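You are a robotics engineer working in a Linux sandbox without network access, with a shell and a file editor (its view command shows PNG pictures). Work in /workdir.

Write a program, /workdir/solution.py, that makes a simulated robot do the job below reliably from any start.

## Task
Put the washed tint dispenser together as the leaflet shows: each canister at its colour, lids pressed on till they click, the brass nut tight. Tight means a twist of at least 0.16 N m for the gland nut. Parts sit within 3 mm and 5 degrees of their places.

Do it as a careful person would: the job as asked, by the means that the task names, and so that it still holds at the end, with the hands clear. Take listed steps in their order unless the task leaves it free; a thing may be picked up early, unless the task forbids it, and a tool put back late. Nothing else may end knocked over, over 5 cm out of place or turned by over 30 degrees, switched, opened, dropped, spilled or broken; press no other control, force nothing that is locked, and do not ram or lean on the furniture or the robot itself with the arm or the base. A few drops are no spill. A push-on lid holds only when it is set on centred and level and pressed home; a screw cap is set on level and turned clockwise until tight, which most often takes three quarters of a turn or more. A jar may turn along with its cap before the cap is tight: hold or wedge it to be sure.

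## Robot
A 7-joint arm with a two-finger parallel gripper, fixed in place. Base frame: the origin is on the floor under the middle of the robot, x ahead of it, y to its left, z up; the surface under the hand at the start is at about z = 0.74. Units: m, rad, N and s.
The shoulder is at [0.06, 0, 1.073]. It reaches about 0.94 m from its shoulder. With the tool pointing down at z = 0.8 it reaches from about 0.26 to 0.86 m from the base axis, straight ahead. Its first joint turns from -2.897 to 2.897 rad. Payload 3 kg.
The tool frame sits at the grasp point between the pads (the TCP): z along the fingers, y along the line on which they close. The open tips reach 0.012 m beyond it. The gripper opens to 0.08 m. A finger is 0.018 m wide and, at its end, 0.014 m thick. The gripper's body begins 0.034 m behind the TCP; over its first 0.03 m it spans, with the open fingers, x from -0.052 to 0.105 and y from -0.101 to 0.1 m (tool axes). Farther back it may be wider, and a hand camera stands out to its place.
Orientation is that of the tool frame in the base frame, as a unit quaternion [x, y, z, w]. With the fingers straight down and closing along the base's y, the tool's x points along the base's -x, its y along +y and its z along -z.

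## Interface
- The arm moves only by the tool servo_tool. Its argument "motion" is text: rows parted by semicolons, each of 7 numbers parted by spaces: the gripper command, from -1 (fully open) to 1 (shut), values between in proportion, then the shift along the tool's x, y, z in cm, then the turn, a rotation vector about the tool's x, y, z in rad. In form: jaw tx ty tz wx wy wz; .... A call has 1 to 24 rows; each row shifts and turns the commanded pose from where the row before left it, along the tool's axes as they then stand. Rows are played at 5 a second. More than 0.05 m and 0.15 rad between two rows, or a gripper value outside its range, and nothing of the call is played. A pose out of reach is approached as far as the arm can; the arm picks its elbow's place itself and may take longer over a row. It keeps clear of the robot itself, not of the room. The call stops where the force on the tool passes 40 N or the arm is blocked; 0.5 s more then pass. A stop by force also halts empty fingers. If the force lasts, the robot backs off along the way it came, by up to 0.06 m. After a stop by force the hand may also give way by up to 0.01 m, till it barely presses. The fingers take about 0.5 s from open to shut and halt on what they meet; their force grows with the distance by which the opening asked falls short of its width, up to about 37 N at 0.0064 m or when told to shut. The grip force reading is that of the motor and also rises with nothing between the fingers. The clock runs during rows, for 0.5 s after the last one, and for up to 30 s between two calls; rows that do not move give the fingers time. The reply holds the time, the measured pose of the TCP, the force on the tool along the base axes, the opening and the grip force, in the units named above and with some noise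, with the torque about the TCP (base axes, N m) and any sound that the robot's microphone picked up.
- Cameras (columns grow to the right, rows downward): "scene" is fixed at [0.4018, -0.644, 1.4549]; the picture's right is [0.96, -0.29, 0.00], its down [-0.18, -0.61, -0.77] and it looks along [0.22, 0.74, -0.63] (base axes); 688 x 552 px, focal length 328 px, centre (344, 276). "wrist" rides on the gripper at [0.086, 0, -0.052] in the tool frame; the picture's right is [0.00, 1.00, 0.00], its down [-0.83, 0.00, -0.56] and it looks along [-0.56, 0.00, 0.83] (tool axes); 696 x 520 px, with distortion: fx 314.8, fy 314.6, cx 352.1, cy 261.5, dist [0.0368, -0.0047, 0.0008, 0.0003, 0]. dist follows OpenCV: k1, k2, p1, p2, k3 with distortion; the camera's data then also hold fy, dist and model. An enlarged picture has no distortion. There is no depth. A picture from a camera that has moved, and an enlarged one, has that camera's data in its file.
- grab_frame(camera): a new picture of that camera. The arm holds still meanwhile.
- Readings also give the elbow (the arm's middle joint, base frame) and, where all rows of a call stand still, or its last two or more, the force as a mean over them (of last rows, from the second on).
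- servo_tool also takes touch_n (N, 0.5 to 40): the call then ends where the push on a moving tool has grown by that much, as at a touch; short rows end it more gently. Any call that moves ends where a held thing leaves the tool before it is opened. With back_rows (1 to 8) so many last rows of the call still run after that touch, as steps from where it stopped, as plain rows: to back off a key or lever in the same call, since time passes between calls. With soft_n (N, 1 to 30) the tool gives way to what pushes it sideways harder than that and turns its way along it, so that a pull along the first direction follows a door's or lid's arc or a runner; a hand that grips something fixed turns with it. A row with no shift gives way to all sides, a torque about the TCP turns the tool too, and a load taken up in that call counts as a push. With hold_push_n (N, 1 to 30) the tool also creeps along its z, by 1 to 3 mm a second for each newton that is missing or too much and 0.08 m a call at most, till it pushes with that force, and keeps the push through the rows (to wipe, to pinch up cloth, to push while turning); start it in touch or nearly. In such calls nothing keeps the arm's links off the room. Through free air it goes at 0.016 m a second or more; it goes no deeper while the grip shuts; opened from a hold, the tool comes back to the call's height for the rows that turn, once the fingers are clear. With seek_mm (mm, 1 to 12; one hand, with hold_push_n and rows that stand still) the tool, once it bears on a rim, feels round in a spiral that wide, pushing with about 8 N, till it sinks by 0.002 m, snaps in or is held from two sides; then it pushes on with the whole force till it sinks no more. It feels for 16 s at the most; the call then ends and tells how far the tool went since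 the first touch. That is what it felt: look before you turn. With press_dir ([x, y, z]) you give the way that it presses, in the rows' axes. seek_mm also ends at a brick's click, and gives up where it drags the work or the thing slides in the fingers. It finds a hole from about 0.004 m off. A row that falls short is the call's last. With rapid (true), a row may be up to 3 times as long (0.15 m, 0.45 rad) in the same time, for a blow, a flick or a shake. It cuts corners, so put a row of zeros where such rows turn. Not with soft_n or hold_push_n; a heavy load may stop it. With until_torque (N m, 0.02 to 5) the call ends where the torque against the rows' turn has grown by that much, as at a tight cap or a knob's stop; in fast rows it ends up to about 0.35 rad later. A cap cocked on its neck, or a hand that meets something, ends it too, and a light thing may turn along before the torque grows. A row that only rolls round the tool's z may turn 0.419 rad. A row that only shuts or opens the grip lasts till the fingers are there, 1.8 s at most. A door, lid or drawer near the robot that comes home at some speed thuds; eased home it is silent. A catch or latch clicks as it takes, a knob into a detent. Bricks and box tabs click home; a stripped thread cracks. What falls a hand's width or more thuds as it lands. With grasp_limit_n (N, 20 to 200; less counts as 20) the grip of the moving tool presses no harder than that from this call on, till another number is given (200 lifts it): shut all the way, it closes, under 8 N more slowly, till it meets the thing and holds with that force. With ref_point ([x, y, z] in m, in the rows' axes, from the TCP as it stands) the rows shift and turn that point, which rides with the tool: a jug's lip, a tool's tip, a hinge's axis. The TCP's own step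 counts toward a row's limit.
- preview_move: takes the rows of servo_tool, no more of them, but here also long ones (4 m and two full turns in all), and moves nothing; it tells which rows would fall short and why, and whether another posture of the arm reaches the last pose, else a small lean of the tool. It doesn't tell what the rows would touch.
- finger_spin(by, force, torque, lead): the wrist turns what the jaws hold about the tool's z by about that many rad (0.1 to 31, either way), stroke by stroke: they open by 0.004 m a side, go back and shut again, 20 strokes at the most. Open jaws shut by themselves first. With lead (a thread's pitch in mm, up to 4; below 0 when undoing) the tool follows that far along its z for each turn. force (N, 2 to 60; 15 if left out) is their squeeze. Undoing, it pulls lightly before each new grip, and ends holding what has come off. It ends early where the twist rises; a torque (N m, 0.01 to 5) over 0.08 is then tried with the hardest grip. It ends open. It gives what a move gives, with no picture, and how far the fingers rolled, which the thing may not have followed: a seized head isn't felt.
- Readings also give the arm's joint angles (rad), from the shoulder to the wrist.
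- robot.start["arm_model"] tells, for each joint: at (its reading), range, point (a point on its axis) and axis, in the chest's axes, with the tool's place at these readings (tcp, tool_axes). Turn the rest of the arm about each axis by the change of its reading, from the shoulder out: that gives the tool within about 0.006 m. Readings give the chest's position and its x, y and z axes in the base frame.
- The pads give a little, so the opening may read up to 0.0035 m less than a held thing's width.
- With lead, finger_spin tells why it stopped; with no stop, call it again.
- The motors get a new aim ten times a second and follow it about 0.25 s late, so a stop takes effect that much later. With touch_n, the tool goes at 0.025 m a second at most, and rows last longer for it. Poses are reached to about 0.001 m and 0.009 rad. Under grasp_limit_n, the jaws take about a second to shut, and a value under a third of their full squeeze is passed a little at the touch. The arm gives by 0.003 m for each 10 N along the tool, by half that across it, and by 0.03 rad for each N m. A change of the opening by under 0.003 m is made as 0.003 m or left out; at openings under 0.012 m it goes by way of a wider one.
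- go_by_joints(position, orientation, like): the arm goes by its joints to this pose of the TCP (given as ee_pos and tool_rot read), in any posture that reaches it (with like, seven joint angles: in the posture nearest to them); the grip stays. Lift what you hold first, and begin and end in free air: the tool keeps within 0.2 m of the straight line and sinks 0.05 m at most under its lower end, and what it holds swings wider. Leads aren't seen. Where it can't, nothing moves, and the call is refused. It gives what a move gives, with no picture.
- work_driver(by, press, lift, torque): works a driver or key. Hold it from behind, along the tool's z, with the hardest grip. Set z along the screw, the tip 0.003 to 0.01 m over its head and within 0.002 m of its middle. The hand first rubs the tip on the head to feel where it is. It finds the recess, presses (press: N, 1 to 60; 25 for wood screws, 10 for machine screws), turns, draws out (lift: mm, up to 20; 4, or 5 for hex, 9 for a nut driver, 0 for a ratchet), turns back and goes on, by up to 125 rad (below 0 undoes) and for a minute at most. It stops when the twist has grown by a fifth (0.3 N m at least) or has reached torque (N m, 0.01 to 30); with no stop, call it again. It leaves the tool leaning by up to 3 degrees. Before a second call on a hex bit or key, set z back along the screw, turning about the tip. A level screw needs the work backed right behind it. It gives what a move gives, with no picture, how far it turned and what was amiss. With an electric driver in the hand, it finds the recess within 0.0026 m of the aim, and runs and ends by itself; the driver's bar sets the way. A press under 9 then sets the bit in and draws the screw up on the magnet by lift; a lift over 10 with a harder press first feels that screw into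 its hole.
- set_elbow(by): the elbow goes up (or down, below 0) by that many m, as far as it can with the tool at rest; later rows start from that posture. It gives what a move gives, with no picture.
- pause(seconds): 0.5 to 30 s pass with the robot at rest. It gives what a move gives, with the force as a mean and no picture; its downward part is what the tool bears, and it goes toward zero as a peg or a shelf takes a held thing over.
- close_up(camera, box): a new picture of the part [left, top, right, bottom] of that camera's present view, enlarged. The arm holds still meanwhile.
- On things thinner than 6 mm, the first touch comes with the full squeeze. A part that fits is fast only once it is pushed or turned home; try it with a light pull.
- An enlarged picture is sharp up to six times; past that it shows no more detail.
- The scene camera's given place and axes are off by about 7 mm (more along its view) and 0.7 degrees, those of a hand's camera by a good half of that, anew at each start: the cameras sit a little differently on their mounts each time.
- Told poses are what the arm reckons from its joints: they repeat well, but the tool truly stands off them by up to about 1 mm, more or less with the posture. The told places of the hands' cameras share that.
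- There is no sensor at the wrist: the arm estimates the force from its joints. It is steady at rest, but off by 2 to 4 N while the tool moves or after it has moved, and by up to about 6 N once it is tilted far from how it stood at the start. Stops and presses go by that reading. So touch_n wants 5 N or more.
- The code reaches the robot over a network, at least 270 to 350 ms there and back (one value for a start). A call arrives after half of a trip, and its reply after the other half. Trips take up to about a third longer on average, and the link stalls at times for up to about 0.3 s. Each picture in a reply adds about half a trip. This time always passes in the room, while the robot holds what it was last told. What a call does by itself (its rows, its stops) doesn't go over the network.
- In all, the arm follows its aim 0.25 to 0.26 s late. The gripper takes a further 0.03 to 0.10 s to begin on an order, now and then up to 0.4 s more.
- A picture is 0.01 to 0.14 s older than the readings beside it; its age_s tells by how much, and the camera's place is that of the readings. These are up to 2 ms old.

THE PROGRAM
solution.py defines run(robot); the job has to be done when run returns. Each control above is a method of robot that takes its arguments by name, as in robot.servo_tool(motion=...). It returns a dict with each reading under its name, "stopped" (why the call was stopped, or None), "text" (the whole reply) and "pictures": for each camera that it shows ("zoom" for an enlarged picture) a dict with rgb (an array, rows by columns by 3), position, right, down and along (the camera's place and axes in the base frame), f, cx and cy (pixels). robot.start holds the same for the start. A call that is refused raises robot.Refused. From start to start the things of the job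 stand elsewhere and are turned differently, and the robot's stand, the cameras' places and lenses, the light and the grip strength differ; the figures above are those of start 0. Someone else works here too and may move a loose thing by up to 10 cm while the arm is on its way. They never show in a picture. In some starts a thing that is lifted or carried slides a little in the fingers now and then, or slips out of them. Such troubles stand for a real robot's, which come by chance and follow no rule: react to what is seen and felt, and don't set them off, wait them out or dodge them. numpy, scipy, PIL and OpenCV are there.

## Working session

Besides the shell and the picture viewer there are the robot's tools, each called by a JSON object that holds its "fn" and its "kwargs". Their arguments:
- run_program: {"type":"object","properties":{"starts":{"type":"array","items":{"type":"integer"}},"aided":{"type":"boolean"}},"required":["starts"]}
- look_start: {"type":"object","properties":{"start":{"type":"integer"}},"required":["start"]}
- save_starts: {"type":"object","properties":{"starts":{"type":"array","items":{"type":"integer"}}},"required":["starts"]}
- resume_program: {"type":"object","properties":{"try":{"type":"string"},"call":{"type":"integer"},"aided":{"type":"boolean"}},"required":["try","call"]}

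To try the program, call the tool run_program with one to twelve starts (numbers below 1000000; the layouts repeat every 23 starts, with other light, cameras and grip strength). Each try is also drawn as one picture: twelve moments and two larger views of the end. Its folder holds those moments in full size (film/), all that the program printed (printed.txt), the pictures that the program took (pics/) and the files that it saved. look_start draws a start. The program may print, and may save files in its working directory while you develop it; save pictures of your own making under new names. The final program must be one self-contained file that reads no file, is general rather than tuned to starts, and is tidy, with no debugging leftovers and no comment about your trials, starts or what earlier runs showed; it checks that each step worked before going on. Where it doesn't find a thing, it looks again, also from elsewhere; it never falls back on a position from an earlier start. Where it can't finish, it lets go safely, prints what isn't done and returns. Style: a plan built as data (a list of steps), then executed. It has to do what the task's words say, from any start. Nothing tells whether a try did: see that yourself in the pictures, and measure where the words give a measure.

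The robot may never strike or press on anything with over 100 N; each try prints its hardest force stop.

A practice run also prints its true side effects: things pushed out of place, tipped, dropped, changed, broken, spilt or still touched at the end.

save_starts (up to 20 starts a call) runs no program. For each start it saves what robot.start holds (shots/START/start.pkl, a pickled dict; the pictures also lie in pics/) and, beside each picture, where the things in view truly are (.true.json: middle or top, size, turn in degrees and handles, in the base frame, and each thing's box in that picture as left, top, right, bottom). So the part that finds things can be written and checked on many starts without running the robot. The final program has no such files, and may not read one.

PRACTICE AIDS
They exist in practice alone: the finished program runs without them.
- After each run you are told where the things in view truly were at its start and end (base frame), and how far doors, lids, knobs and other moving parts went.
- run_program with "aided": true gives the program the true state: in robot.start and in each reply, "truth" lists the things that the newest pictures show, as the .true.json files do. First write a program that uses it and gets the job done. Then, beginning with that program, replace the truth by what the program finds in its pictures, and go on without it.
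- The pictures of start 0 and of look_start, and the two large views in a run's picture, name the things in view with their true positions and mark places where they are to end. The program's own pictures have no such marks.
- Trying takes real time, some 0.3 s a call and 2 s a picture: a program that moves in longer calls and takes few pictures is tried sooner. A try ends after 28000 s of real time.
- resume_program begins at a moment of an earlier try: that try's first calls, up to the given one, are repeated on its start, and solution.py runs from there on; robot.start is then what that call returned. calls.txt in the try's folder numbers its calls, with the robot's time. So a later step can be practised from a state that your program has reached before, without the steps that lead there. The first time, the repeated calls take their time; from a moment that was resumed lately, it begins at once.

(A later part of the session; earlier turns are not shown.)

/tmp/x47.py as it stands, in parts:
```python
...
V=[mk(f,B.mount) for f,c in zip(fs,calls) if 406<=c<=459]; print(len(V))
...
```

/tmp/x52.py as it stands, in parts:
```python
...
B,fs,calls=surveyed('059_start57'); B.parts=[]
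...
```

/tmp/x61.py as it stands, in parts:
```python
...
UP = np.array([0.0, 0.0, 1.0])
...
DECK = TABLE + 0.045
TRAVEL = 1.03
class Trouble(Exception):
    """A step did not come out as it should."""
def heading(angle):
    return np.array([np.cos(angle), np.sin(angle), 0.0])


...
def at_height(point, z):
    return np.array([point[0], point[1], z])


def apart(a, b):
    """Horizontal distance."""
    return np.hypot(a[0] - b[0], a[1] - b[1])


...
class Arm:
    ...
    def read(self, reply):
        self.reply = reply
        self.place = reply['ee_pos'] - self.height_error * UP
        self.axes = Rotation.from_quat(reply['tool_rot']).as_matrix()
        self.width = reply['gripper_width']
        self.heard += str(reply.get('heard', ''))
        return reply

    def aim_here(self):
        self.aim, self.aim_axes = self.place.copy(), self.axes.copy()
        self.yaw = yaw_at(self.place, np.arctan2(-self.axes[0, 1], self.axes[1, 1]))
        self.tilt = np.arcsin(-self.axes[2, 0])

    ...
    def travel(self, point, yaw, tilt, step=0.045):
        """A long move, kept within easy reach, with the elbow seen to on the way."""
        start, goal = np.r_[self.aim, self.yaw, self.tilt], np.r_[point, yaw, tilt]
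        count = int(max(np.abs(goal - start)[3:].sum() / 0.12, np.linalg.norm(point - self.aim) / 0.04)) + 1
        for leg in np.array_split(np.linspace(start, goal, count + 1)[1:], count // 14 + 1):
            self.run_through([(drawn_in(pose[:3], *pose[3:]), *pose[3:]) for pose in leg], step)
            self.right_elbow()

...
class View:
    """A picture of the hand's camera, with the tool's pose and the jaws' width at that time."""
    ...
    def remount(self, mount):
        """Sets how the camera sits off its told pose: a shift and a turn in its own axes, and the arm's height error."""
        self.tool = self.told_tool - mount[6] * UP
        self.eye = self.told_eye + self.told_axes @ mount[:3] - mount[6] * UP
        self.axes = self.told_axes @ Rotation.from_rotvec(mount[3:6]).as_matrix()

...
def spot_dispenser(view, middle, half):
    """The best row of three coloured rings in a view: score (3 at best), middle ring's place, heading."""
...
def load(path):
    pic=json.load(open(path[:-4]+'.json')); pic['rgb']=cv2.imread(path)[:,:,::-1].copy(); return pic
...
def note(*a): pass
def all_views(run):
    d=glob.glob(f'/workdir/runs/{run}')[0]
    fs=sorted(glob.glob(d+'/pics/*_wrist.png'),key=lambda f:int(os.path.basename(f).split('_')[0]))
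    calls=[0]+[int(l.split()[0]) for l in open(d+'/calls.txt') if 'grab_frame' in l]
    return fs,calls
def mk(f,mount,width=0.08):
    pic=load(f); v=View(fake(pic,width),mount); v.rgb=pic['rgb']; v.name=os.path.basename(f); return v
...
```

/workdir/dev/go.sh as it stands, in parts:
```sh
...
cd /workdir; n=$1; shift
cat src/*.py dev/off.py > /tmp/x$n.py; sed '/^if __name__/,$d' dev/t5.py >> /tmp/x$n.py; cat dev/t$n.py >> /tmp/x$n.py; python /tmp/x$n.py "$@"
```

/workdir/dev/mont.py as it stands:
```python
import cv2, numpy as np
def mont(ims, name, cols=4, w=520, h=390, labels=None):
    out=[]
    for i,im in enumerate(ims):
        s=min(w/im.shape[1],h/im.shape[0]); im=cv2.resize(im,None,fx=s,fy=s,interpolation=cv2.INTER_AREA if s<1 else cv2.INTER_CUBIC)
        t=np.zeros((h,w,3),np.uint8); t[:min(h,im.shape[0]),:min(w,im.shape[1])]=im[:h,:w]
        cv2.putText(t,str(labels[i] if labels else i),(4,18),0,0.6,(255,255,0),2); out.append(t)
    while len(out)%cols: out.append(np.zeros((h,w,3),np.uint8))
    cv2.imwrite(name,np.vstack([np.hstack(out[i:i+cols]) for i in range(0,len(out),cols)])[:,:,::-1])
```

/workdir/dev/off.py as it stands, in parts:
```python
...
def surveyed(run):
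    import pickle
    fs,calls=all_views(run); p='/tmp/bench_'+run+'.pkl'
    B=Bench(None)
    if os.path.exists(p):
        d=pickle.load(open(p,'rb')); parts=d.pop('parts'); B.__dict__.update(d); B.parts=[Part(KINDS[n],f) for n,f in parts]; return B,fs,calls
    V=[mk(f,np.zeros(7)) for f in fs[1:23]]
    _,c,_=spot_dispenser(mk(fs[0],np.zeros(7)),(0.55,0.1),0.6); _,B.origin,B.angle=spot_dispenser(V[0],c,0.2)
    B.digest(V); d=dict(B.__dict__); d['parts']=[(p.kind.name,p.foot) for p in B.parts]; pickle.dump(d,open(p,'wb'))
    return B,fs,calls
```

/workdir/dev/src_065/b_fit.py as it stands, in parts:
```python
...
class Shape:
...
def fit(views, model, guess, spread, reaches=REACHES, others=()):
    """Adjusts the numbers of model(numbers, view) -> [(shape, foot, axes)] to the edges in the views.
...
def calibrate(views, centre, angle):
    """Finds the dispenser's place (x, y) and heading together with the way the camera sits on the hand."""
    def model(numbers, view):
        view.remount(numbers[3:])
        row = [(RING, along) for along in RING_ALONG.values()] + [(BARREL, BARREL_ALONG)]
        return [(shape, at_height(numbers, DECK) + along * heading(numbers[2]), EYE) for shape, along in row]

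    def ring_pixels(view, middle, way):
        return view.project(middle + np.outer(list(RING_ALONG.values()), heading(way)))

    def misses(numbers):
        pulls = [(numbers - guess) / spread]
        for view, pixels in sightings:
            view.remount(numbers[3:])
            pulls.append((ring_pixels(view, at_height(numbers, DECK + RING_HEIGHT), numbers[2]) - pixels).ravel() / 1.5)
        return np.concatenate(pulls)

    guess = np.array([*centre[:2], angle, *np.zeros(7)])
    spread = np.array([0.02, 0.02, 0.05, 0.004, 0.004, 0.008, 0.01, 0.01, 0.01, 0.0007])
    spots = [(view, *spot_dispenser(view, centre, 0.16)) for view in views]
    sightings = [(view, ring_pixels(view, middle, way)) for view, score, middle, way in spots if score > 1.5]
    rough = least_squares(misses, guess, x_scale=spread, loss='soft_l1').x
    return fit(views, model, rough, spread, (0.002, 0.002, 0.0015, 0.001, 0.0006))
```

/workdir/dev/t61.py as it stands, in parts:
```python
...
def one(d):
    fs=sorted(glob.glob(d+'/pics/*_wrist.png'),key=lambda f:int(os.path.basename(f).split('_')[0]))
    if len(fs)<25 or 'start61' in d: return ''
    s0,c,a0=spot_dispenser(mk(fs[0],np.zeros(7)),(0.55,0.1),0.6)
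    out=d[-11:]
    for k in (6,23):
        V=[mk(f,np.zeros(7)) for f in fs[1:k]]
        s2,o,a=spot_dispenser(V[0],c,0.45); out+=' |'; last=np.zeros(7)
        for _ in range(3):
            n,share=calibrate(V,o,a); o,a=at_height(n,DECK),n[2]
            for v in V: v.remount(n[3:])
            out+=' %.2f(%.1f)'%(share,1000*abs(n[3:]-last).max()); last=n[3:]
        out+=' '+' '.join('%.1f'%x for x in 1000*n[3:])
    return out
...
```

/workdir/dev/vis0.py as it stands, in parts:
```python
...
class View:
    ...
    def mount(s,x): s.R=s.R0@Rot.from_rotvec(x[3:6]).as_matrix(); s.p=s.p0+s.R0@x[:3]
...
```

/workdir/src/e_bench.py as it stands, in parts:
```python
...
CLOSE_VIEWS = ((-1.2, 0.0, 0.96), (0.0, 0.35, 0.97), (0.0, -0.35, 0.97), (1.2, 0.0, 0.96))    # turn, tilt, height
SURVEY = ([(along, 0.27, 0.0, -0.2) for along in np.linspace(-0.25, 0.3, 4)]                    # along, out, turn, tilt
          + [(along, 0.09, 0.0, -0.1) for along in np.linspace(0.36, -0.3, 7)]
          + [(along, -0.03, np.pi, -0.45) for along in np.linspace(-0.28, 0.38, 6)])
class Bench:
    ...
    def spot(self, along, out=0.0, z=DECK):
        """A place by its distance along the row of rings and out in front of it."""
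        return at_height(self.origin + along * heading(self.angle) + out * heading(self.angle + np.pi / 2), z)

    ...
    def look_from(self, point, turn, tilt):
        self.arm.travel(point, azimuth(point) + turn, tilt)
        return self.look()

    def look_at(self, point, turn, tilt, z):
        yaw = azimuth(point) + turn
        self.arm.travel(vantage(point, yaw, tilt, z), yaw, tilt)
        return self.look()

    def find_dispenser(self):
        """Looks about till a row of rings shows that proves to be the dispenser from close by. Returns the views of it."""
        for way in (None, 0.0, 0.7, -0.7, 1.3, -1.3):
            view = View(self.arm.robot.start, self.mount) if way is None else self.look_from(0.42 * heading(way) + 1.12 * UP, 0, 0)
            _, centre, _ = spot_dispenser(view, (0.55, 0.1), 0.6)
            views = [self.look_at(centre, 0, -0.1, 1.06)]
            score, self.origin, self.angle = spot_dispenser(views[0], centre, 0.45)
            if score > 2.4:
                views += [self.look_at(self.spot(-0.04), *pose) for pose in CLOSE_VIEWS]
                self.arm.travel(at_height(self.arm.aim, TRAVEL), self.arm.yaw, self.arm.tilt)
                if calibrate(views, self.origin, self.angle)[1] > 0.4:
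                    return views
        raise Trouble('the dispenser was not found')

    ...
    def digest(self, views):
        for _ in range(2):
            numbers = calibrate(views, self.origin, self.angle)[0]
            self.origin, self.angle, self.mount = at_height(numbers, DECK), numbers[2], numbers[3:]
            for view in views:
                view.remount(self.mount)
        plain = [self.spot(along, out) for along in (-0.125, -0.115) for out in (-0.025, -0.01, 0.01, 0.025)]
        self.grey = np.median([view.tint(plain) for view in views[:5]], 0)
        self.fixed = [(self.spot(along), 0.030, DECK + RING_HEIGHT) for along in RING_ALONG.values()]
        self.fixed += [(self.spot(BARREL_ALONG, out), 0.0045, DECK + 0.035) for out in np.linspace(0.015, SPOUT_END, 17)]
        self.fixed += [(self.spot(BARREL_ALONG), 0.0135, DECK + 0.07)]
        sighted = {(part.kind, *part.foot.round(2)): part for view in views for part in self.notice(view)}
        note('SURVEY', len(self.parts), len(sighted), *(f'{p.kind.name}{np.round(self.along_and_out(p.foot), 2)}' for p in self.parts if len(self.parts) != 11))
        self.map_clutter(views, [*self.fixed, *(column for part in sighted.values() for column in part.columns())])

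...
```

```bash
cd /workdir; python - <<'E'
p='src/e_bench.py'; s=open(p).read()
old=s[s.index("    def find_dispenser(self):"):s.index("        plain = [self.spot(along, out)")]
new='''    def rows_of_rings(self):
        """Looks about from one place after another. Where a row of rings shows, takes it for the dispenser and yields the view."""
        for way in (None, 0.0, 0.7, -0.7, 1.3, -1.3):
            view = View(self.arm.robot.start, self.mount) if way is None else self.look_from(0.42 * heading(way) + 1.12 * UP, 0, 0)
            _, centre, _ = spot_dispenser(view, (0.55, 0.1), 0.6)
            view = self.look_at(centre, 0, -0.1, 1.06)
            score, self.origin, self.angle = spot_dispenser(view, centre, 0.45)
            if score > 2.4:
                yield view

    def survey(self):
        """Finds the dispenser, calibrates the camera on it, and maps the parts and whatever else stands about."""
        for first in self.rows_of_rings():
            views = [first, *(self.look_at(self.spot(-0.04), *pose) for pose in CLOSE_VIEWS)]
            self.arm.travel(at_height(self.arm.aim, TRAVEL), self.arm.yaw, self.arm.tilt)
            views += [self.look_from(self.spot(along, out, 1.07), turn, tilt) for along, out, turn, tilt in SURVEY]
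            numbers, share = calibrate(views, self.origin, self.angle)
            numbers, share = calibrate(views, at_height(numbers, DECK), numbers[2])
            if share > 0.4:
                break
        else:
            raise Trouble('the dispenser was not found')
        self.origin, self.angle, self.mount = at_height(numbers, DECK), numbers[2], numbers[3:]
        self.arm.height_error = self.mount[6]
        self.arm.read(self.arm.reply)
        self.arm.aim_here()
        self.digest(views)

    def digest(self, views):
'''
s=s.replace(old,new)
s=s.replace("note('SURVEY', len(self.parts)","note('SURVEY', len(self.parts)")
open(p,'w').write(s)
p='src/b_fit.py'; s=open(p).read()
old=s[s.index("    guess = np.array([*centre[:2], angle"):]
new='''    spread = np.array([0.02, 0.02, 0.05, 0.004, 0.004, 0.008, 0.01, 0.01, 0.01, 0.0007])
    numbers = np.array([*centre[:2], angle, *np.zeros(7)])
    for _ in range(2):
        guess = np.r_[numbers[:3], np.zeros(7)]
        spots = [(view, *spot_dispenser(view, guess, 0.16)) for view in views]
        sightings = [(view, ring_pixels(view, middle, way)) for view, score, middle, way in spots if score > 1.5]
        rough = least_squares(misses, guess, x_scale=spread, loss='soft_l1').x
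        numbers, share = fit(views, model, rough, spread, (0.002, 0.002, 0.0015, 0.001, 0.0006))
        for view in views:
            view.remount(numbers[3:])
    return numbers, share
'''
s=s.replace(old,new)
s=s.replace('''"""Finds the dispenser's place (x, y) and heading together with the way the camera sits on the hand."""''',
 '''"""Finds the dispenser's place (x, y) and heading together with the way the camera sits on the hand, and remounts the views."""''')
open(p,'w').write(s)
p='src/e_bench.py'; s=open(p).read()
s=s.replace("            numbers, share = calibrate(views, at_height(numbers, DECK), numbers[2])\n","")
open(p,'w').write(s)
p='dev/t5.py'; s=open(p).read()
s=s.replace("    B.digest(V); d=dict","    n,_=calibrate(V,B.origin,B.angle); B.origin,B.angle,B.mount=at_height(n,DECK),n[2],n[3:]\n    B.digest(V); d=dict")
s=s.replace("spot_dispenser(V[0],c,0.2)","spot_dispenser(V[0],c,0.45)")
open(p,'w').write(s)
E
grep -n "def surveyed" dev/*.py | head; sed -n '/def rows_of_rings/,/def map_clutter/p' src/e_bench.py
cat > dev/t62.py <<'E'
for d in ('060_start65','060_start71','065_start74'):
    fs,_=all_views(d); V=[mk(f,np.zeros(7)) for f in fs[1:23]]
    _,c,_=spot_dispenser(mk(fs[0],np.zeros(7)),(0.55,0.1),0.6); _,o,a=spot_dispenser(V[0],c,0.45)
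    n,share=calibrate(V,o,a); b=pickle.load(open('/workdir/runs/'+d+'/log.pkl','rb'))['bench']
    print(d,share,apart(n,b['origin']),abs(n[3:]-b['mount']).max())
E
dev/go.sh 62; ./build.sh
```

```text
dev/off.py:50:def surveyed(run):
    def rows_of_rings(self):
        """Looks about from one place after another. Where a row of rings shows, takes it for the dispenser and yields the view."""
        for way in (None, 0.0, 0.7, -0.7, 1.3, -1.3):
            view = View(self.arm.robot.start, self.mount) if way is None else self.look_from(0.42 * heading(way) + 1.12 * UP, 0, 0)
            _, centre, _ = spot_dispenser(view, (0.55, 0.1), 0.6)
            view = self.look_at(centre, 0, -0.1, 1.06)
            score, self.origin, self.angle = spot_dispenser(view, centre, 0.45)
            if score > 2.4:
                yield view

    def survey(self):
        """Finds the dispenser, calibrates the camera on it, and maps the parts and whatever else stands about."""
        for first in self.rows_of_rings():
            views = [first, *(self.look_at(self.spot(-0.04), *pose) for pose in CLOSE_VIEWS)]
            self.arm.travel(at_height(self.arm.aim, TRAVEL), self.arm.yaw, self.arm.tilt)
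            views += [self.look_from(self.spot(along, out, 1.07), turn, tilt) for along, out, turn, tilt in SURVEY]
            numbers, share = calibrate(views, self.origin, self.angle)
            if share > 0.4:
                break
        else:
            raise Trouble('the dispenser was not found')
        self.origin, self.angle, self.mount = at_height(numbers, DECK), numbers[2], numbers[3:]
        self.arm.height_error = self.mount[6]
        self.arm.read(self.arm.reply)
        self.arm.aim_here()
        self.digest(views)

    def digest(self, views):
        plain = [self.spot(along, out) for along in (-0.125, -0.115) for out in (-0.025, -0.01, 0.01, 0.025)]
        self.grey = np.median([view.tint(plain) for view in views[:5]], 0)
        self.fixed = [(self.spot(along), 0.030, DECK + RING_HEIGHT) for along in RING_ALONG.values()]
        self.fixed += [(self.spot(BARREL_ALONG, out), 0.0045, DECK + 0.035) for out in np.linspace(0.015, SPOUT_END, 17)]
        self.fixed += [(self.spot(BARREL_ALONG), 0.0135, DECK + 0.07)]
        sighted = {(part.kind, *part.foot.round(2)): part for view in views for part in self.notice(view)}
        note('SURVEY', len(self.parts), len(sighted), *(f'{p.kind.name}{np.round(self.along_and_out(p.foot), 2)}' for p in self.parts if len(self.parts) != 11))
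        self.map_clutter(views, [*self.fixed, *(column for part in sighted.values() for column in part.columns())])

    def map_clutter(self, views, columns):
060_start65 0.68223965 3.119324022483202e-06 5.162912106985887e-05
060_start71 0.6367835 3.6819823096700668e-06 2.2978985567394727e-05
065_start74 0.82547283 6.788065411239982e-07 2.3570339338233937e-06
1608 solution.py
```

```bash
cd /workdir; python - <<'E'
p='dev/off.py'; s=open(p).read()
s=s.replace("    B.digest(V); d=dict","    n,_=calibrate(V,B.origin,B.angle); B.origin,B.angle,B.mount=at_height(n,DECK),n[2],n[3:]\n    B.digest(V); d=dict")
s=s.replace("spot_dispenser(V[0],c,0.2)","spot_dispenser(V[0],c,0.45)")
open(p,'w').write(s)
E
```

```text
(no output)
```

{"fn": "run_program", "kwargs": {"starts": [75,79,80,81,82,83,84,85,86,87,88,89]}}

```text
start 75: the program ran to its end; ended at 1214 s after 679 calls; force stops 0; side effects: none; picture: runs/066_start75/film.png
truly, at the start (base frame, m): red tint canister middle [0.637, 0.157, 0.777], turned -143.0 degrees; stirring paddle middle [0.565, -0.449, 0.794], turned -61.0 degrees; yellow tint canister middle [0.729, 0.041, 0.777], turned -138.0 degrees; stirring paddle middle [0.742, -0.325, 0.794], turned -15.0 degrees; blue tint canister middle [0.605, 0.046, 0.777], turned 124.0 degrees; stirring paddle middle [0.538, -0.274, 0.794], turned 90.0 degrees; pump plunger middle [0.643, -0.372, 0.801], turned -95.0 degrees; canister lid middle [0.448, 0.1, 0.746], turned -74.0 degrees; canister lid middle [0.441, -0.065, 0.746], turned -118.0 degrees; canister lid middle [0.608, -0.092, 0.746], turned 175.0 degrees; gland nut middle [0.476, -0.223, 0.747], turned -47.0 degrees; plunger holder middle [0.643, -0.372, 0.755],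 turned -95.0 degrees
truly, at the end (base frame, m): red tint canister middle [0.715, -0.038, 0.822], turned -161.0 degrees; stirring paddle middle [0.715, -0.189, 0.844], turned -37.0 degrees; yellow tint canister middle [0.715, -0.113, 0.822], turned 149.0 degrees; stirring paddle middle [0.715, -0.039, 0.844], turned 32.0 degrees; blue tint canister middle [0.715, -0.188, 0.822], turned 141.0 degrees; stirring paddle middle [0.715, -0.113, 0.844], turned 110.0 degrees; pump plunger middle [0.715, -0.261, 0.841], turned -70.0 degrees; canister lid middle [0.715, -0.188, 0.858], turned -75.0 degrees; canister lid middle [0.715, -0.113, 0.858], turned -88.0 degrees; canister lid middle [0.715, -0.038, 0.858], turned -160.0 degrees; gland nut middle [0.715, -0.262, 0.852], turned -9.0 degrees; plunger holder middle [0.643, -0.372, 0.755], turned -95.0 degrees; leaflet middle [0.898, -0.041, 0.873], turned -84.0 degrees

start 79: the program ran to its end; ended at 1177 s after 663 calls; force stops 0; side effects: none; picture: runs/066_start79/film.png
truly, at the start (base frame, m): red tint canister middle [0.305, 0.527, 0.777], turned -48.0 degrees; stirring paddle middle [0.434, 0.246, 0.794], turned 22.0 degrees; yellow tint canister middle [0.442, 0.657, 0.777], turned -134.0 degrees; stirring paddle middle [0.698, 0.273, 0.794], turned 145.0 degrees; blue tint canister middle [0.384, 0.591, 0.777], turned -124.0 degrees; stirring paddle middle [0.583, 0.261, 0.794], turned 154.0 degrees; pump plunger middle [0.753, 0.397, 0.801], turned -39.0 degrees; canister lid middle [0.316, 0.661, 0.746], turned -45.0 degrees; canister lid middle [0.253, 0.458, 0.746], turned -162.0 degrees; canister lid middle [0.424, 0.496, 0.746], turned -135.0 degrees; gland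 nut middle [0.501, 0.332, 0.747], turned 76.0 degrees
truly, at the end (base frame, m): red tint canister middle [0.497, 0.585, 0.822], turned -60.0 degrees; stirring paddle middle [0.551, 0.53, 0.844], turned 38.0 degrees; yellow tint canister middle [0.551, 0.531, 0.822], turned -132.0 degrees; stirring paddle middle [0.603, 0.478, 0.844], turned 164.0 degrees; blue tint canister middle [0.603, 0.479, 0.822], turned -159.0 degrees; stirring paddle middle [0.497, 0.585, 0.844], turned -177.0 degrees; pump plunger middle [0.655, 0.426, 0.841], turned -25.0 degrees; canister lid middle [0.551, 0.531, 0.858], turned -52.0 degrees; canister lid middle [0.603, 0.479, 0.858], turned -166.0 degrees; canister lid middle [0.497, 0.585, 0.858], turned -113.0 degrees; gland nut middle [0.655, 0.426, 0.852], turned 98.0 degrees; plunger holder middle [0.753, 0.397, 0.755], turned -39.0 degrees; leaflet middle [0.651, 0.694, 0.873], turned -39.0 degrees
truly, parts that move: light switch rocker turns from -7 (shut) to 7 (open) degrees: 7 at the start, 7 to 7 on the way, 7 at the end

start 80: the program did not end by itself; ended at 102 s after 72 calls; force stops 0; side effects: none; picture: runs/066_start80/film.png
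truly, at the start (base frame, m): red tint canister middle [0.382, 0.614, 0.777], turned -125.0 degrees; stirring paddle middle [0.609, 0.161, 0.794], turned -92.0 degrees; yellow tint canister middle [0.51, 0.723, 0.777], turned 105.0 degrees; stirring paddle middle [0.595, 0.308, 0.794], turned 59.0 degrees; blue tint canister middle [0.445, 0.454, 0.777], turned -137.0 degrees; stirring paddle middle [0.664, 0.053, 0.794], turned 91.0 degrees; pump plunger middle [0.823, 0.251, 0.801], turned -74.0 degrees; canister lid middle [0.408, 0.523, 0.746], turned 145.0 degrees; canister lid middle [0.313, 0.564, 0.746], turned -132.0 degrees; canister lid middle [0.419, 0.347, 0.746], turned 179.0 degrees; gland nut middle [0.475, 0.233, 0.747], turned 108.0 degrees
truly, at the end (base frame, m): red tint canister middle [0.382, 0.614, 0.777], turned -125.0 degrees; stirring paddle middle [0.609, 0.161, 0.794], turned -92.0 degrees; yellow tint canister middle [0.51, 0.723, 0.777], turned 105.0 degrees; stirring paddle middle [0.595, 0.308, 0.794], turned 59.0 degrees; blue tint canister middle [0.445, 0.454, 0.777], turned -137.0 degrees; stirring paddle middle [0.664, 0.053, 0.794], turned 91.0 degrees; pump plunger middle [0.823, 0.251, 0.801], turned -74.0 degrees; canister lid middle [0.408, 0.523, 0.746], turned 145.0 degrees; canister lid middle [0.313, 0.564, 0.746], turned -132.0 degrees; canister lid middle [0.419, 0.347, 0.746], turned 179.0 degrees; gland nut middle [0.475, 0.233, 0.747], turned 108.0 degrees; long post middle [0.364, 0.725, 0.811], turned -45.0 degrees; long post middle [0.322, 0.682, 0.811], turned -45.0 degrees; header sign middle [0.41, 0.856, 0.78], turned -45.0 degrees; short post middle [0.279, 0.64, 0.783], turned -45.0 degrees; post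 cap middle [0.309, 0.794, 0.749], turned 135.0 degrees
truly, parts that move: light switch rocker turns from -7 (shut) to 7 (open) degrees: 7 at the start, 7 to 7 on the way, 7 at the end

start 81: the program ran to its end; ended at 1320 s after 667 calls; force stops 0; side effects: none; picture: runs/066_start81/film.png
truly, at the start (base frame, m): red tint canister middle [0.411, 0.564, 0.777], turned -121.0 degrees; stirring paddle middle [0.698, 0.113, 0.794], turned -150.0 degrees; yellow tint canister middle [0.5, 0.673, 0.777], turned -137.0 degrees; stirring paddle middle [0.463, 0.212, 0.794], turned 112.0 degrees; blue tint canister middle [0.476, 0.417, 0.777], turned -150.0 degrees; stirring paddle middle [0.599, 0.174, 0.794], turned 21.0 degrees; pump plunger middle [0.741, 0.192, 0.801], turned -13.0 degrees; canister lid middle [0.3, 0.381, 0.746], turned 172.0 degrees; canister lid middle [0.424, 0.314, 0.746], turned -175.0 degrees; canister lid middle [0.566, 0.362, 0.746], turned -139.0 degrees; gland nut middle [0.587, 0.262, 0.747], turned -175.0 degrees
truly, at the end (base frame, m): red tint canister middle [0.604, 0.478, 0.822], turned -138.0 degrees; stirring paddle middle [0.71, 0.373, 0.844], turned -132.0 degrees; yellow tint canister middle [0.656, 0.426, 0.822], turned -99.0 degrees; stirring paddle middle [0.656, 0.425, 0.844], turned 122.0 degrees; blue tint canister middle [0.71, 0.373, 0.822], turned -135.0 degrees; stirring paddle middle [0.604, 0.478, 0.844], turned 43.0 degrees; pump plunger middle [0.762, 0.321, 0.841], turned 12.0 degrees; canister lid middle [0.71, 0.373, 0.858], turned -178.0 degrees; canister lid middle [0.656, 0.426, 0.858], turned -150.0 degrees; canister lid middle [0.604, 0.478, 0.858],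 turned -118.0 degrees; gland nut middle [0.762, 0.32, 0.852], turned -139.0 degrees; plunger holder middle [0.741, 0.192, 0.755], turned -13.0 degrees; leaflet middle [0.787, 0.547, 0.873], turned -41.0 degrees
truly, parts that move: light switch rocker turns from -7 (shut) to 7 (open) degrees: 7 at the start, 7 to 7 on the way, 7 at the end

start 82: the program ran to its end; ended at 1343 s after 670 calls; force stops 0; side effects: none; picture: runs/066_start82/film.png
truly, at the start (base frame, m): red tint canister middle [0.823, -0.027, 0.777], turned -109.0 degrees; stirring paddle middle [0.323, 0.006, 0.794], turned 31.0 degrees; yellow tint canister middle [0.806, -0.188, 0.777], turned -71.0 degrees; stirring paddle middle [0.429, 0.305, 0.794], turned -60.0 degrees; blue tint canister middle [0.762, 0.075, 0.777], turned -161.0 degrees; stirring paddle middle [0.415, 0.047, 0.794], turned 120.0 degrees; pump plunger middle [0.438, 0.16, 0.801], turned -159.0 degrees; canister lid middle [0.72, 0.251, 0.746], turned -14.0 degrees; canister lid middle [0.74, 0.162, 0.746], turned -4.0 degrees; canister lid middle [0.643, 0.13, 0.746], turned 101.0 degrees; gland nut middle [0.476, 0.086, 0.747], turned -180.0 degrees; leaflet middle [0.514, -0.217, 0.873], turned 172.0 degrees; light switch rocker middle [0.15, -0.334, 1.193], turned to 7.0 degrees (shut -7.0, open 7.0)
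truly, at the end (base frame, m): red tint canister middle [0.663, -0.015, 0.822], turned -109.0 degrees; stirring paddle middle [0.589, -0.014, 0.844], turned 35.0 degrees; yellow tint canister middle [0.588, -0.015, 0.822], turned -88.0 degrees; stirring paddle middle [0.512, -0.016, 0.844], turned -99.0 degrees; blue tint canister middle [0.513, -0.015, 0.822], turned -146.0 degrees; stirring paddle middle [0.662, -0.015, 0.844], turned 163.0 degrees; pump plunger middle [0.438, -0.015, 0.841], turned 174.0 degrees; canister lid middle [0.513, -0.015, 0.858], turned -36.0 degrees; canister lid middle [0.588, -0.015, 0.858], turned -19.0 degrees; canister lid middle [0.663, -0.015, 0.859], turned 87.0 degrees; gland nut middle [0.438, -0.015, 0.852], turned -59.0 degrees; leaflet middle [0.514, -0.217, 0.873], turned 172.0 degrees; plunger holder middle [0.438, 0.16, 0.755], turned -159.0 degrees
truly, parts that move: light switch rocker turns from -7 (shut) to 7 (open) degrees: 7 at the start, 7 to 7 on the way, 7 at the end

start 83: the program ran to its end; ended at 1321 s after 683 calls; force stops 0; side effects: none; picture: runs/066_start83/film.png
truly, at the start (base frame, m): red tint canister middle [0.734, 0.099, 0.777], turned -81.0 degrees; stirring paddle middle [0.502, 0.006, 0.794], turned 27.0 degrees; yellow tint canister middle [0.721, 0.013, 0.777], turned 17.0 degrees; stirring paddle middle [0.459, -0.419, 0.794], turned -9.0 degrees; blue tint canister middle [0.581, -0.013, 0.777], turned -69.0 degrees; stirring paddle middle [0.62, -0.441, 0.794], turned 176.0 degrees; pump plunger middle [0.615, -0.312, 0.801], turned -66.0 degrees; canister lid middle [0.616, 0.092, 0.746], turned 17.0 degrees; canister lid middle [0.469,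 -0.168, 0.746], turned -97.0 degrees; canister lid middle [0.551, -0.229, 0.746], turned 3.0 degrees; gland nut middle [0.438, -0.263, 0.747], turned -75.0 degrees; short post middle [0.54, 0.205, 0.783], turned -90.0 degrees
truly, at the end (base frame, m): red tint canister middle [0.714, -0.088, 0.822], turned -97.0 degrees; stirring paddle middle [0.716, -0.164, 0.844], turned 4.0 degrees; yellow tint canister middle [0.716, -0.163, 0.822], turned 24.0 degrees; stirring paddle middle [0.715, -0.238, 0.844], turned 21.0 degrees; blue tint canister middle [0.715, -0.238, 0.822], turned -50.0 degrees; stirring paddle middle [0.714, -0.088, 0.844], turned -153.0 degrees; pump plunger middle [0.715, -0.312, 0.841], turned -63.0 degrees; canister lid middle [0.716, -0.163, 0.858], turned 24.0 degrees; canister lid middle [0.715, -0.238, 0.858], turned -56.0 degrees; canister lid middle [0.715, -0.088, 0.859], turned 43.0 degrees; gland nut middle [0.715, -0.312, 0.852], turned -29.0 degrees; plunger holder middle [0.615, -0.312, 0.755], turned -66.0 degrees; leaflet middle [0.885, -0.107, 0.873], turned -90.0 degrees
truly, parts that move: light switch rocker turns from -7 (shut) to 7 (open) degrees: 7 at the start, 7 to 7 on the way, 7 at the end
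paddle (yellow seat): it slipped out of the fingers

start 84: the program ran to its end; ended at 1474 s after 808 calls; force stops 0; side effects: none; picture: runs/066_start84/film.png
truly, at the start (base frame, m): red tint canister middle [0.704, 0.113, 0.777], turned 28.0 degrees; stirring paddle middle [0.622, -0.178, 0.794], turned -68.0 degrees; yellow tint canister middle [0.706, 0.033, 0.777], turned 8.0 degrees; stirring paddle middle [0.654, -0.321, 0.794], turned -90.0 degrees; blue tint canister middle [0.602, 0.014, 0.777], turned -81.0 degrees; stirring paddle middle [0.4, -0.232, 0.794], turned 16.0 degrees; pump plunger middle [0.696, -0.43, 0.801], turned -66.0 degrees; canister lid middle [0.543, 0.099, 0.746], turned -129.0 degrees; canister lid middle [0.559, -0.068, 0.746], turned 12.0 degrees; canister lid middle [0.508, -0.157, 0.746], turned 49.0 degrees; gland nut middle [0.538, -0.298, 0.747], turned 34.0 degrees
truly, at the end (base frame, m): red tint canister middle [0.715, -0.088, 0.822], turned 90.0 degrees; stirring paddle middle [0.715, -0.163, 0.844], turned -63.0 degrees; yellow tint canister middle [0.716, -0.162, 0.822], turned 14.0 degrees; stirring paddle middle [0.716, -0.088, 0.844], turned -127.0 degrees; blue tint canister middle [0.715, -0.238, 0.822], turned -64.0 degrees; stirring paddle middle [0.714, -0.239, 0.844], turned 30.0 degrees; pump plunger middle [0.715, -0.312, 0.841], turned -60.0 degrees; canister lid middle [0.715, -0.238, 0.858], turned -123.0 degrees; canister lid middle [0.716, -0.162, 0.858], turned 35.0 degrees; canister lid middle [0.715, -0.088, 0.858], turned 83.0 degrees; gland nut middle [0.715, -0.312, 0.852], turned 78.0 degrees; leaflet middle [0.894, -0.187, 0.873], turned -87.0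 degrees; plunger holder middle [0.696, -0.43, 0.755], turned -66.0 degrees
truly, parts that move: light switch rocker turns from -7 (shut) to 7 (open) degrees: 7 at the start, 7 to 7 on the way, 7 at the end
red canister (red seat): it slipped out of the fingers

start 85: the program ran to its end; ended at 1319 s after 693 calls; force stops 0; side effects: none; picture: runs/066_start85/film.png
truly, at the start (base frame, m): red tint canister middle [0.739, 0.432, 0.777], turned -91.0 degrees; stirring paddle middle [0.881, 0.159, 0.794], turned -124.0 degrees; yellow tint canister middle [0.822, 0.43, 0.777], turned 125.0 degrees; stirring paddle middle [0.771, -0.116, 0.794], turned -55.0 degrees; blue tint canister middle [0.787, 0.336, 0.777], turned 148.0 degrees; stirring paddle middle [0.58, -0.084, 0.794], turned -21.0 degrees; pump plunger middle [0.853, -0.086, 0.801], turned -117.0 degrees; canister lid middle [0.671, 0.314, 0.746], turned 29.0 degrees; canister lid middle [0.514, 0.165, 0.746], turned -101.0 degrees; canister lid middle [0.678, 0.179, 0.746], turned 63.0 degrees; gland nut middle [0.745, 0.036, 0.747], turned 43.0 degrees; short post middle [0.64, 0.555, 0.783], turned -90.0 degrees
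truly, at the end (base frame, m): red tint canister middle [0.814, 0.261, 0.822], turned -89.0 degrees; stirring paddle middle [0.814, 0.262, 0.844], turned -74.0 degrees; yellow tint canister middle [0.816, 0.187, 0.822], turned -159.0 degrees; stirring paddle middle [0.816, 0.187, 0.844], turned -35.0 degrees; blue tint canister middle [0.816, 0.112, 0.822], turned 94.0 degrees; stirring paddle middle [0.815, 0.112, 0.844], turned -2.0 degrees; pump plunger middle [0.814, 0.038, 0.841], turned -98.0 degrees; canister lid middle [0.816, 0.187, 0.858], turned 31.0 degrees; canister lid middle [0.816, 0.112, 0.858], turned -106.0 degrees; canister lid middle [0.814, 0.261, 0.858], turned 66.0 degrees; gland nut middle [0.815, 0.038, 0.852], turned 145.0 degrees; plunger holder middle [0.853, -0.086, 0.755], turned -117.0 degrees; leaflet middle [1.033, 0.152, 0.873], turned -89.0 degrees
truly, parts that move: light switch rocker turns from -7 (shut) to 7 (open) degrees: 7 at the start, 7 to 7 on the way, 7 at the end

start 86: the program ran to its end; ended at 1344 s after 677 calls; force stops 0; side effects: none; picture: runs/066_start86/film.png
truly, at the start (base frame, m): red tint canister middle [0.766, -0.05, 0.777], turned -171.0 degrees; stirring paddle middle [0.498, 0.229, 0.794], turned -145.0 degrees; yellow tint canister middle [0.828, -0.154, 0.777], turned 166.0 degrees; stirring paddle middle [0.428, 0.082, 0.794], turned 42.0 degrees; blue tint canister middle [0.629, 0.089, 0.777], turned -163.0 degrees; stirring paddle middle [0.529, 0.069, 0.794], turned -116.0 degrees; pump plunger middle [0.326, 0.042, 0.801], turned 173.0 degrees; canister lid middle [0.837, 0.061, 0.746], turned -50.0 degrees; canister lid middle [0.783, 0.286,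 0.746], turned -60.0 degrees; canister lid middle [0.699, 0.171, 0.746], turned -99.0 degrees; gland nut middle [0.495, 0.14, 0.747], turned 168.0 degrees; light switch rocker middle [0.15, -0.334, 1.193], turned to 7.0 degrees (shut -7.0, open 7.0); leaflet middle [0.453, -0.19, 0.873], turned -179.0 degrees; plunger holder middle [0.326, 0.042, 0.755], turned 173.0 degrees
truly, at the end (base frame, m): red tint canister middle [0.661, -0.015, 0.822], turned -45.0 degrees; stirring paddle middle [0.511, -0.016, 0.844], turned -174.0 degrees; yellow tint canister middle [0.587, -0.016, 0.822], turned 176.0 degrees; stirring paddle middle [0.586, -0.016, 0.844], turned -4.0 degrees; blue tint canister middle [0.512, -0.016, 0.822], turned -75.0 degrees; stirring paddle middle [0.661, -0.016, 0.844], turned -162.0 degrees; pump plunger middle [0.438, -0.015, 0.841], turned -168.0 degrees; canister lid middle [0.587, -0.016, 0.858], turned -55.0 degrees; canister lid middle [0.512, -0.016, 0.858], turned -83.0 degrees; canister lid middle [0.661, -0.015, 0.858], turned -116.0 degrees; gland nut middle [0.438, -0.015, 0.852], turned 163.0 degrees; leaflet middle [0.453, -0.19, 0.873], turned -179.0 degrees; plunger holder middle [0.326, 0.042, 0.755], turned 173.0 degrees
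truly, parts that move: light switch rocker turns from -7 (shut) to 7 (open) degrees: 7 at the start, 7 to 7 on the way, 7 at the end
red canister (red seat): it is no longer where it was

start 87: the program ran to its end; ended at 1325 s after 664 calls; force stops 0; side effects: none; picture: runs/066_start87/film.png
truly, at the start (base frame, m): red tint canister middle [0.629, 0.145, 0.777], turned 62.0 degrees; stirring paddle middle [0.479, -0.089, 0.794], turned -5.0 degrees; yellow tint canister middle [0.728, 0.122, 0.777], turned -1.0 degrees; stirring paddle middle [0.432, -0.194, 0.794], turned 151.0 degrees; blue tint canister middle [0.692, 0.048, 0.777], turned -100.0 degrees; stirring paddle middle [0.49, -0.446, 0.794], turned -15.0 degrees; pump plunger middle [0.716, -0.401, 0.801], turned -71.0 degrees; canister lid middle [0.521, 0.158, 0.746], turned 166.0 degrees; canister lid middle [0.542, 0.039, 0.746], turned 133.0 degrees; canister lid middle [0.606, -0.073, 0.746], turned 95.0 degrees; gland nut middle [0.624, -0.337, 0.747], turned 142.0 degrees; short post middle [0.54, 0.255, 0.783], turned -90.0 degrees; short post middle [0.6, 0.255, 0.783], turned -90.0 degrees
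truly, at the end (base frame, m): red tint canister middle [0.716, -0.038, 0.822], turned 45.0 degrees; stirring paddle middle [0.715, -0.038, 0.844], turned 3.0 degrees; yellow tint canister middle [0.716, -0.112, 0.822], turned 2.0 degrees; stirring paddle middle [0.715, -0.112, 0.844], turned 166.0 degrees; blue tint canister middle [0.716, -0.188, 0.822], turned -120.0 degrees; stirring paddle middle [0.716, -0.188, 0.844], turned 16.0 degrees; pump plunger middle [0.715, -0.261, 0.841], turned -48.0 degrees; canister lid middle [0.716, -0.188, 0.858], turned 161.0 degrees; canister lid middle [0.716, -0.112, 0.858], turned 149.0 degrees; canister lid middle [0.716, -0.038, 0.858], turned 122.0 degrees; gland nut middle [0.715, -0.262, 0.852], turned -178.0 degrees; leaflet middle [0.892, -0.157, 0.873], turned -96.0 degrees; plunger holder middle [0.716, -0.401, 0.755], turned -71.0 degrees

start 88: the program ran to its end; ended at 1303 s after 655 calls; force stops 0; side effects: none; picture: runs/066_start88/film.png
truly, at the start (base frame, m): red tint canister middle [0.658, 0.113, 0.777], turned -169.0 degrees; stirring paddle middle [0.523, -0.182, 0.794], turned 57.0 degrees; yellow tint canister middle [0.891, 0.138, 0.777], turned -146.0 degrees; stirring paddle middle [0.454, -0.32, 0.794], turned -107.0 degrees; blue tint canister middle [0.764, 0.062, 0.777], turned 179.0 degrees; stirring paddle middle [0.595, -0.175, 0.794], turned 66.0 degrees; pump plunger middle [0.729, -0.386, 0.801], turned -65.0 degrees; canister lid middle [0.455, 0.149, 0.746], turned 169.0 degrees; canister lid middle [0.563, 0.028, 0.746], turned 49.0 degrees; canister lid middle [0.402, -0.034, 0.746], turned 92.0 degrees; gland nut middle [0.561, -0.083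, 0.747], turned -19.0 degrees; short post middle [0.54, 0.255, 0.783], turned -90.0 degrees; short post middle [0.6, 0.255, 0.783], turned -90.0 degrees; long post middle [0.66, 0.255, 0.811], turned -90.0 degrees; post holder middle [0.63, 0.255, 0.75], turned -90.0 degrees; long post middle [0.72, 0.255, 0.811], turned -90.0 degrees
truly, at the end (base frame, m): red tint canister middle [0.716, -0.038, 0.822], turned 176.0 degrees; stirring paddle middle [0.714, -0.114, 0.844], turned 70.0 degrees; yellow tint canister middle [0.715, -0.113, 0.822], turned 106.0 degrees; stirring paddle middle [0.715, -0.189, 0.844], turned -86.0 degrees; blue tint canister middle [0.715, -0.188, 0.822], turned -165.0 degrees; stirring paddle middle [0.715, -0.038, 0.844], turned 83.0 degrees; pump plunger middle [0.715, -0.262, 0.841], turned -56.0 degrees; canister lid middle [0.715, -0.188, 0.858], turned 170.0 degrees; canister lid middle [0.716, -0.038, 0.858], turned 58.0 degrees; canister lid middle [0.715, -0.113, 0.858], turned 118.0 degrees; gland nut middle [0.715, -0.262, 0.852], turned 4.0 degrees; leaflet middle [0.909, -0.246, 0.873], turned -92.0 degrees; plunger holder middle [0.729, -0.386, 0.755], turned -65.0 degrees
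truly, parts that move: light switch rocker turns from -7 (shut) to 7 (open) degrees: 7 at the start, 7 to 7 on the way, 7 at the end

start 89: the program ran to its end; ended at 2751 s after 1282 calls; force stops 0; side effects: none; picture: runs/066_start89/film.png
truly, at the start (base frame, m): red tint canister middle [0.626, 0.076, 0.777], turned -146.0 degrees; stirring paddle middle [0.39, -0.335, 0.794], turned -68.0 degrees; yellow tint canister middle [0.812, 0.014, 0.777], turned -128.0 degrees; stirring paddle middle [0.597, -0.195, 0.794], turned -16.0 degrees; blue tint canister middle [0.67, -0.006, 0.777], turned 85.0 degrees; stirring paddle middle [0.584, -0.434, 0.794], turned 143.0 degrees; pump plunger middle [0.575, -0.34, 0.801], turned -114.0 degrees; canister lid middle [0.489, 0.045, 0.746], turned 140.0 degrees; canister lid middle [0.583, -0.022, 0.746], turned 106.0 degrees; canister lid middle [0.544, -0.12, 0.746], turned 175.0 degrees; gland nut middle [0.505, -0.382, 0.747], turned -92.0 degrees; short post middle [0.54, 0.205, 0.783], turned -90.0 degrees; short post middle [0.6, 0.205, 0.783], turned -90.0 degrees; long post middle [0.66, 0.205, 0.811], turned -90.0 degrees; short shelf middle [0.605, 0.293, 0.745], turned 0.0 degrees; post holder middle [0.63, 0.205, 0.75], turned -90.0 degrees
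truly, at the end (base frame, m): red tint canister middle [0.715, -0.088, 0.822], turned -69.0 degrees; stirring paddle middle [0.714, -0.238, 0.844], turned -46.0 degrees; yellow tint canister middle [0.716, -0.163, 0.822], turned -154.0 degrees; stirring paddle middle [0.716, -0.088, 0.844], turned -6.0 degrees; blue tint canister middle [0.715, -0.238, 0.822], turned 59.0 degrees; stirring paddle middle [0.715, -0.163, 0.844], turned 177.0 degrees; pump plunger middle [0.715, -0.312, 0.841], turned -90.0 degrees; canister lid middle [0.715, -0.238, 0.858], turned -158.0 degrees; canister lid middle [0.716, -0.163, 0.858], turned 124.0 degrees; canister lid middle [0.715, -0.088, 0.858], turned -156.0 degrees; gland nut middle [0.715, -0.312, 0.852], turned -27.0 degrees; leaflet middle [0.945, -0.256, 0.873], turned -90.0 degrees; plunger holder middle [0.575, -0.34, 0.755], turned -114.0 degrees
truly, parts that move: light switch rocker turns from -7 (shut) to 7 (open) degrees: 7 at the start, 7 to 7 on the way, 7 at the end
red canister (red seat): it slipped out of the fingers
yellow canister (yellow seat): it slipped out of the fingers
yellow canister (yellow seat): it slipped out of the fingers
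lid (blue seat): it slipped out of the fingers
```

```bash
cd /workdir; ls -la runs/066_start80 | head -20; cat runs/066_start80/printed.txt; cat runs/066_start80/log.txt | tail -5 | cut -c1-200; tail -4 runs/066_start80/calls.txt | cut -c1-200; free -m; cat /sys/fs/cgroup/memory.max /sys/fs/cgroup/memory.peak /sys/fs/cgroup/memory.events 2>/dev/null; df -h /workdir /tmp | cat
```

```text
total 1436
drwxr-xr-x   4 agent agent    4096 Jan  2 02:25 .
drwxr-xr-x 183 agent agent    4096 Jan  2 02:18 ..
-rw-r--r--   1 agent agent    1395 Jan  1  1970 calls.txt
drwxr-xr-x   2 agent agent    4096 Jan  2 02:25 film
-rw-r--r--   1 agent agent 1356840 Jan  1  1970 film.png
-rw-r--r--   1 agent agent    1745 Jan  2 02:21 log.txt
drwxr-xr-x   2 agent agent    4096 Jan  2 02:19 pics
-rw-r--r--   1 agent agent       0 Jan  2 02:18 printed.txt
-rw-r--r--   1 agent agent   85393 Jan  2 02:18 solution.py
72 gapes yellow canister 0.0000 0.881
72 gapes red canister 0.0000 1.437
72 gapes yellow canister 0.0000 1.178
72 gapes yellow canister 0.0000 1.178
72 SURVEY 11 18
69 98.0 s grab_frame
70 99.8 s servo_tool
71 101.2 s pause
72 101.7 s grab_frame
               total        used        free      shared  buff/cache   available
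Mem:            3984         367        3592          13         255        3616
Swap:              0           0           0
Filesystem      Size  Used Avail Use% Mounted on
/dev/vda        252G  4.8G   77G   6% /
/dev/vda        252G  4.8G   77G   6% /
```

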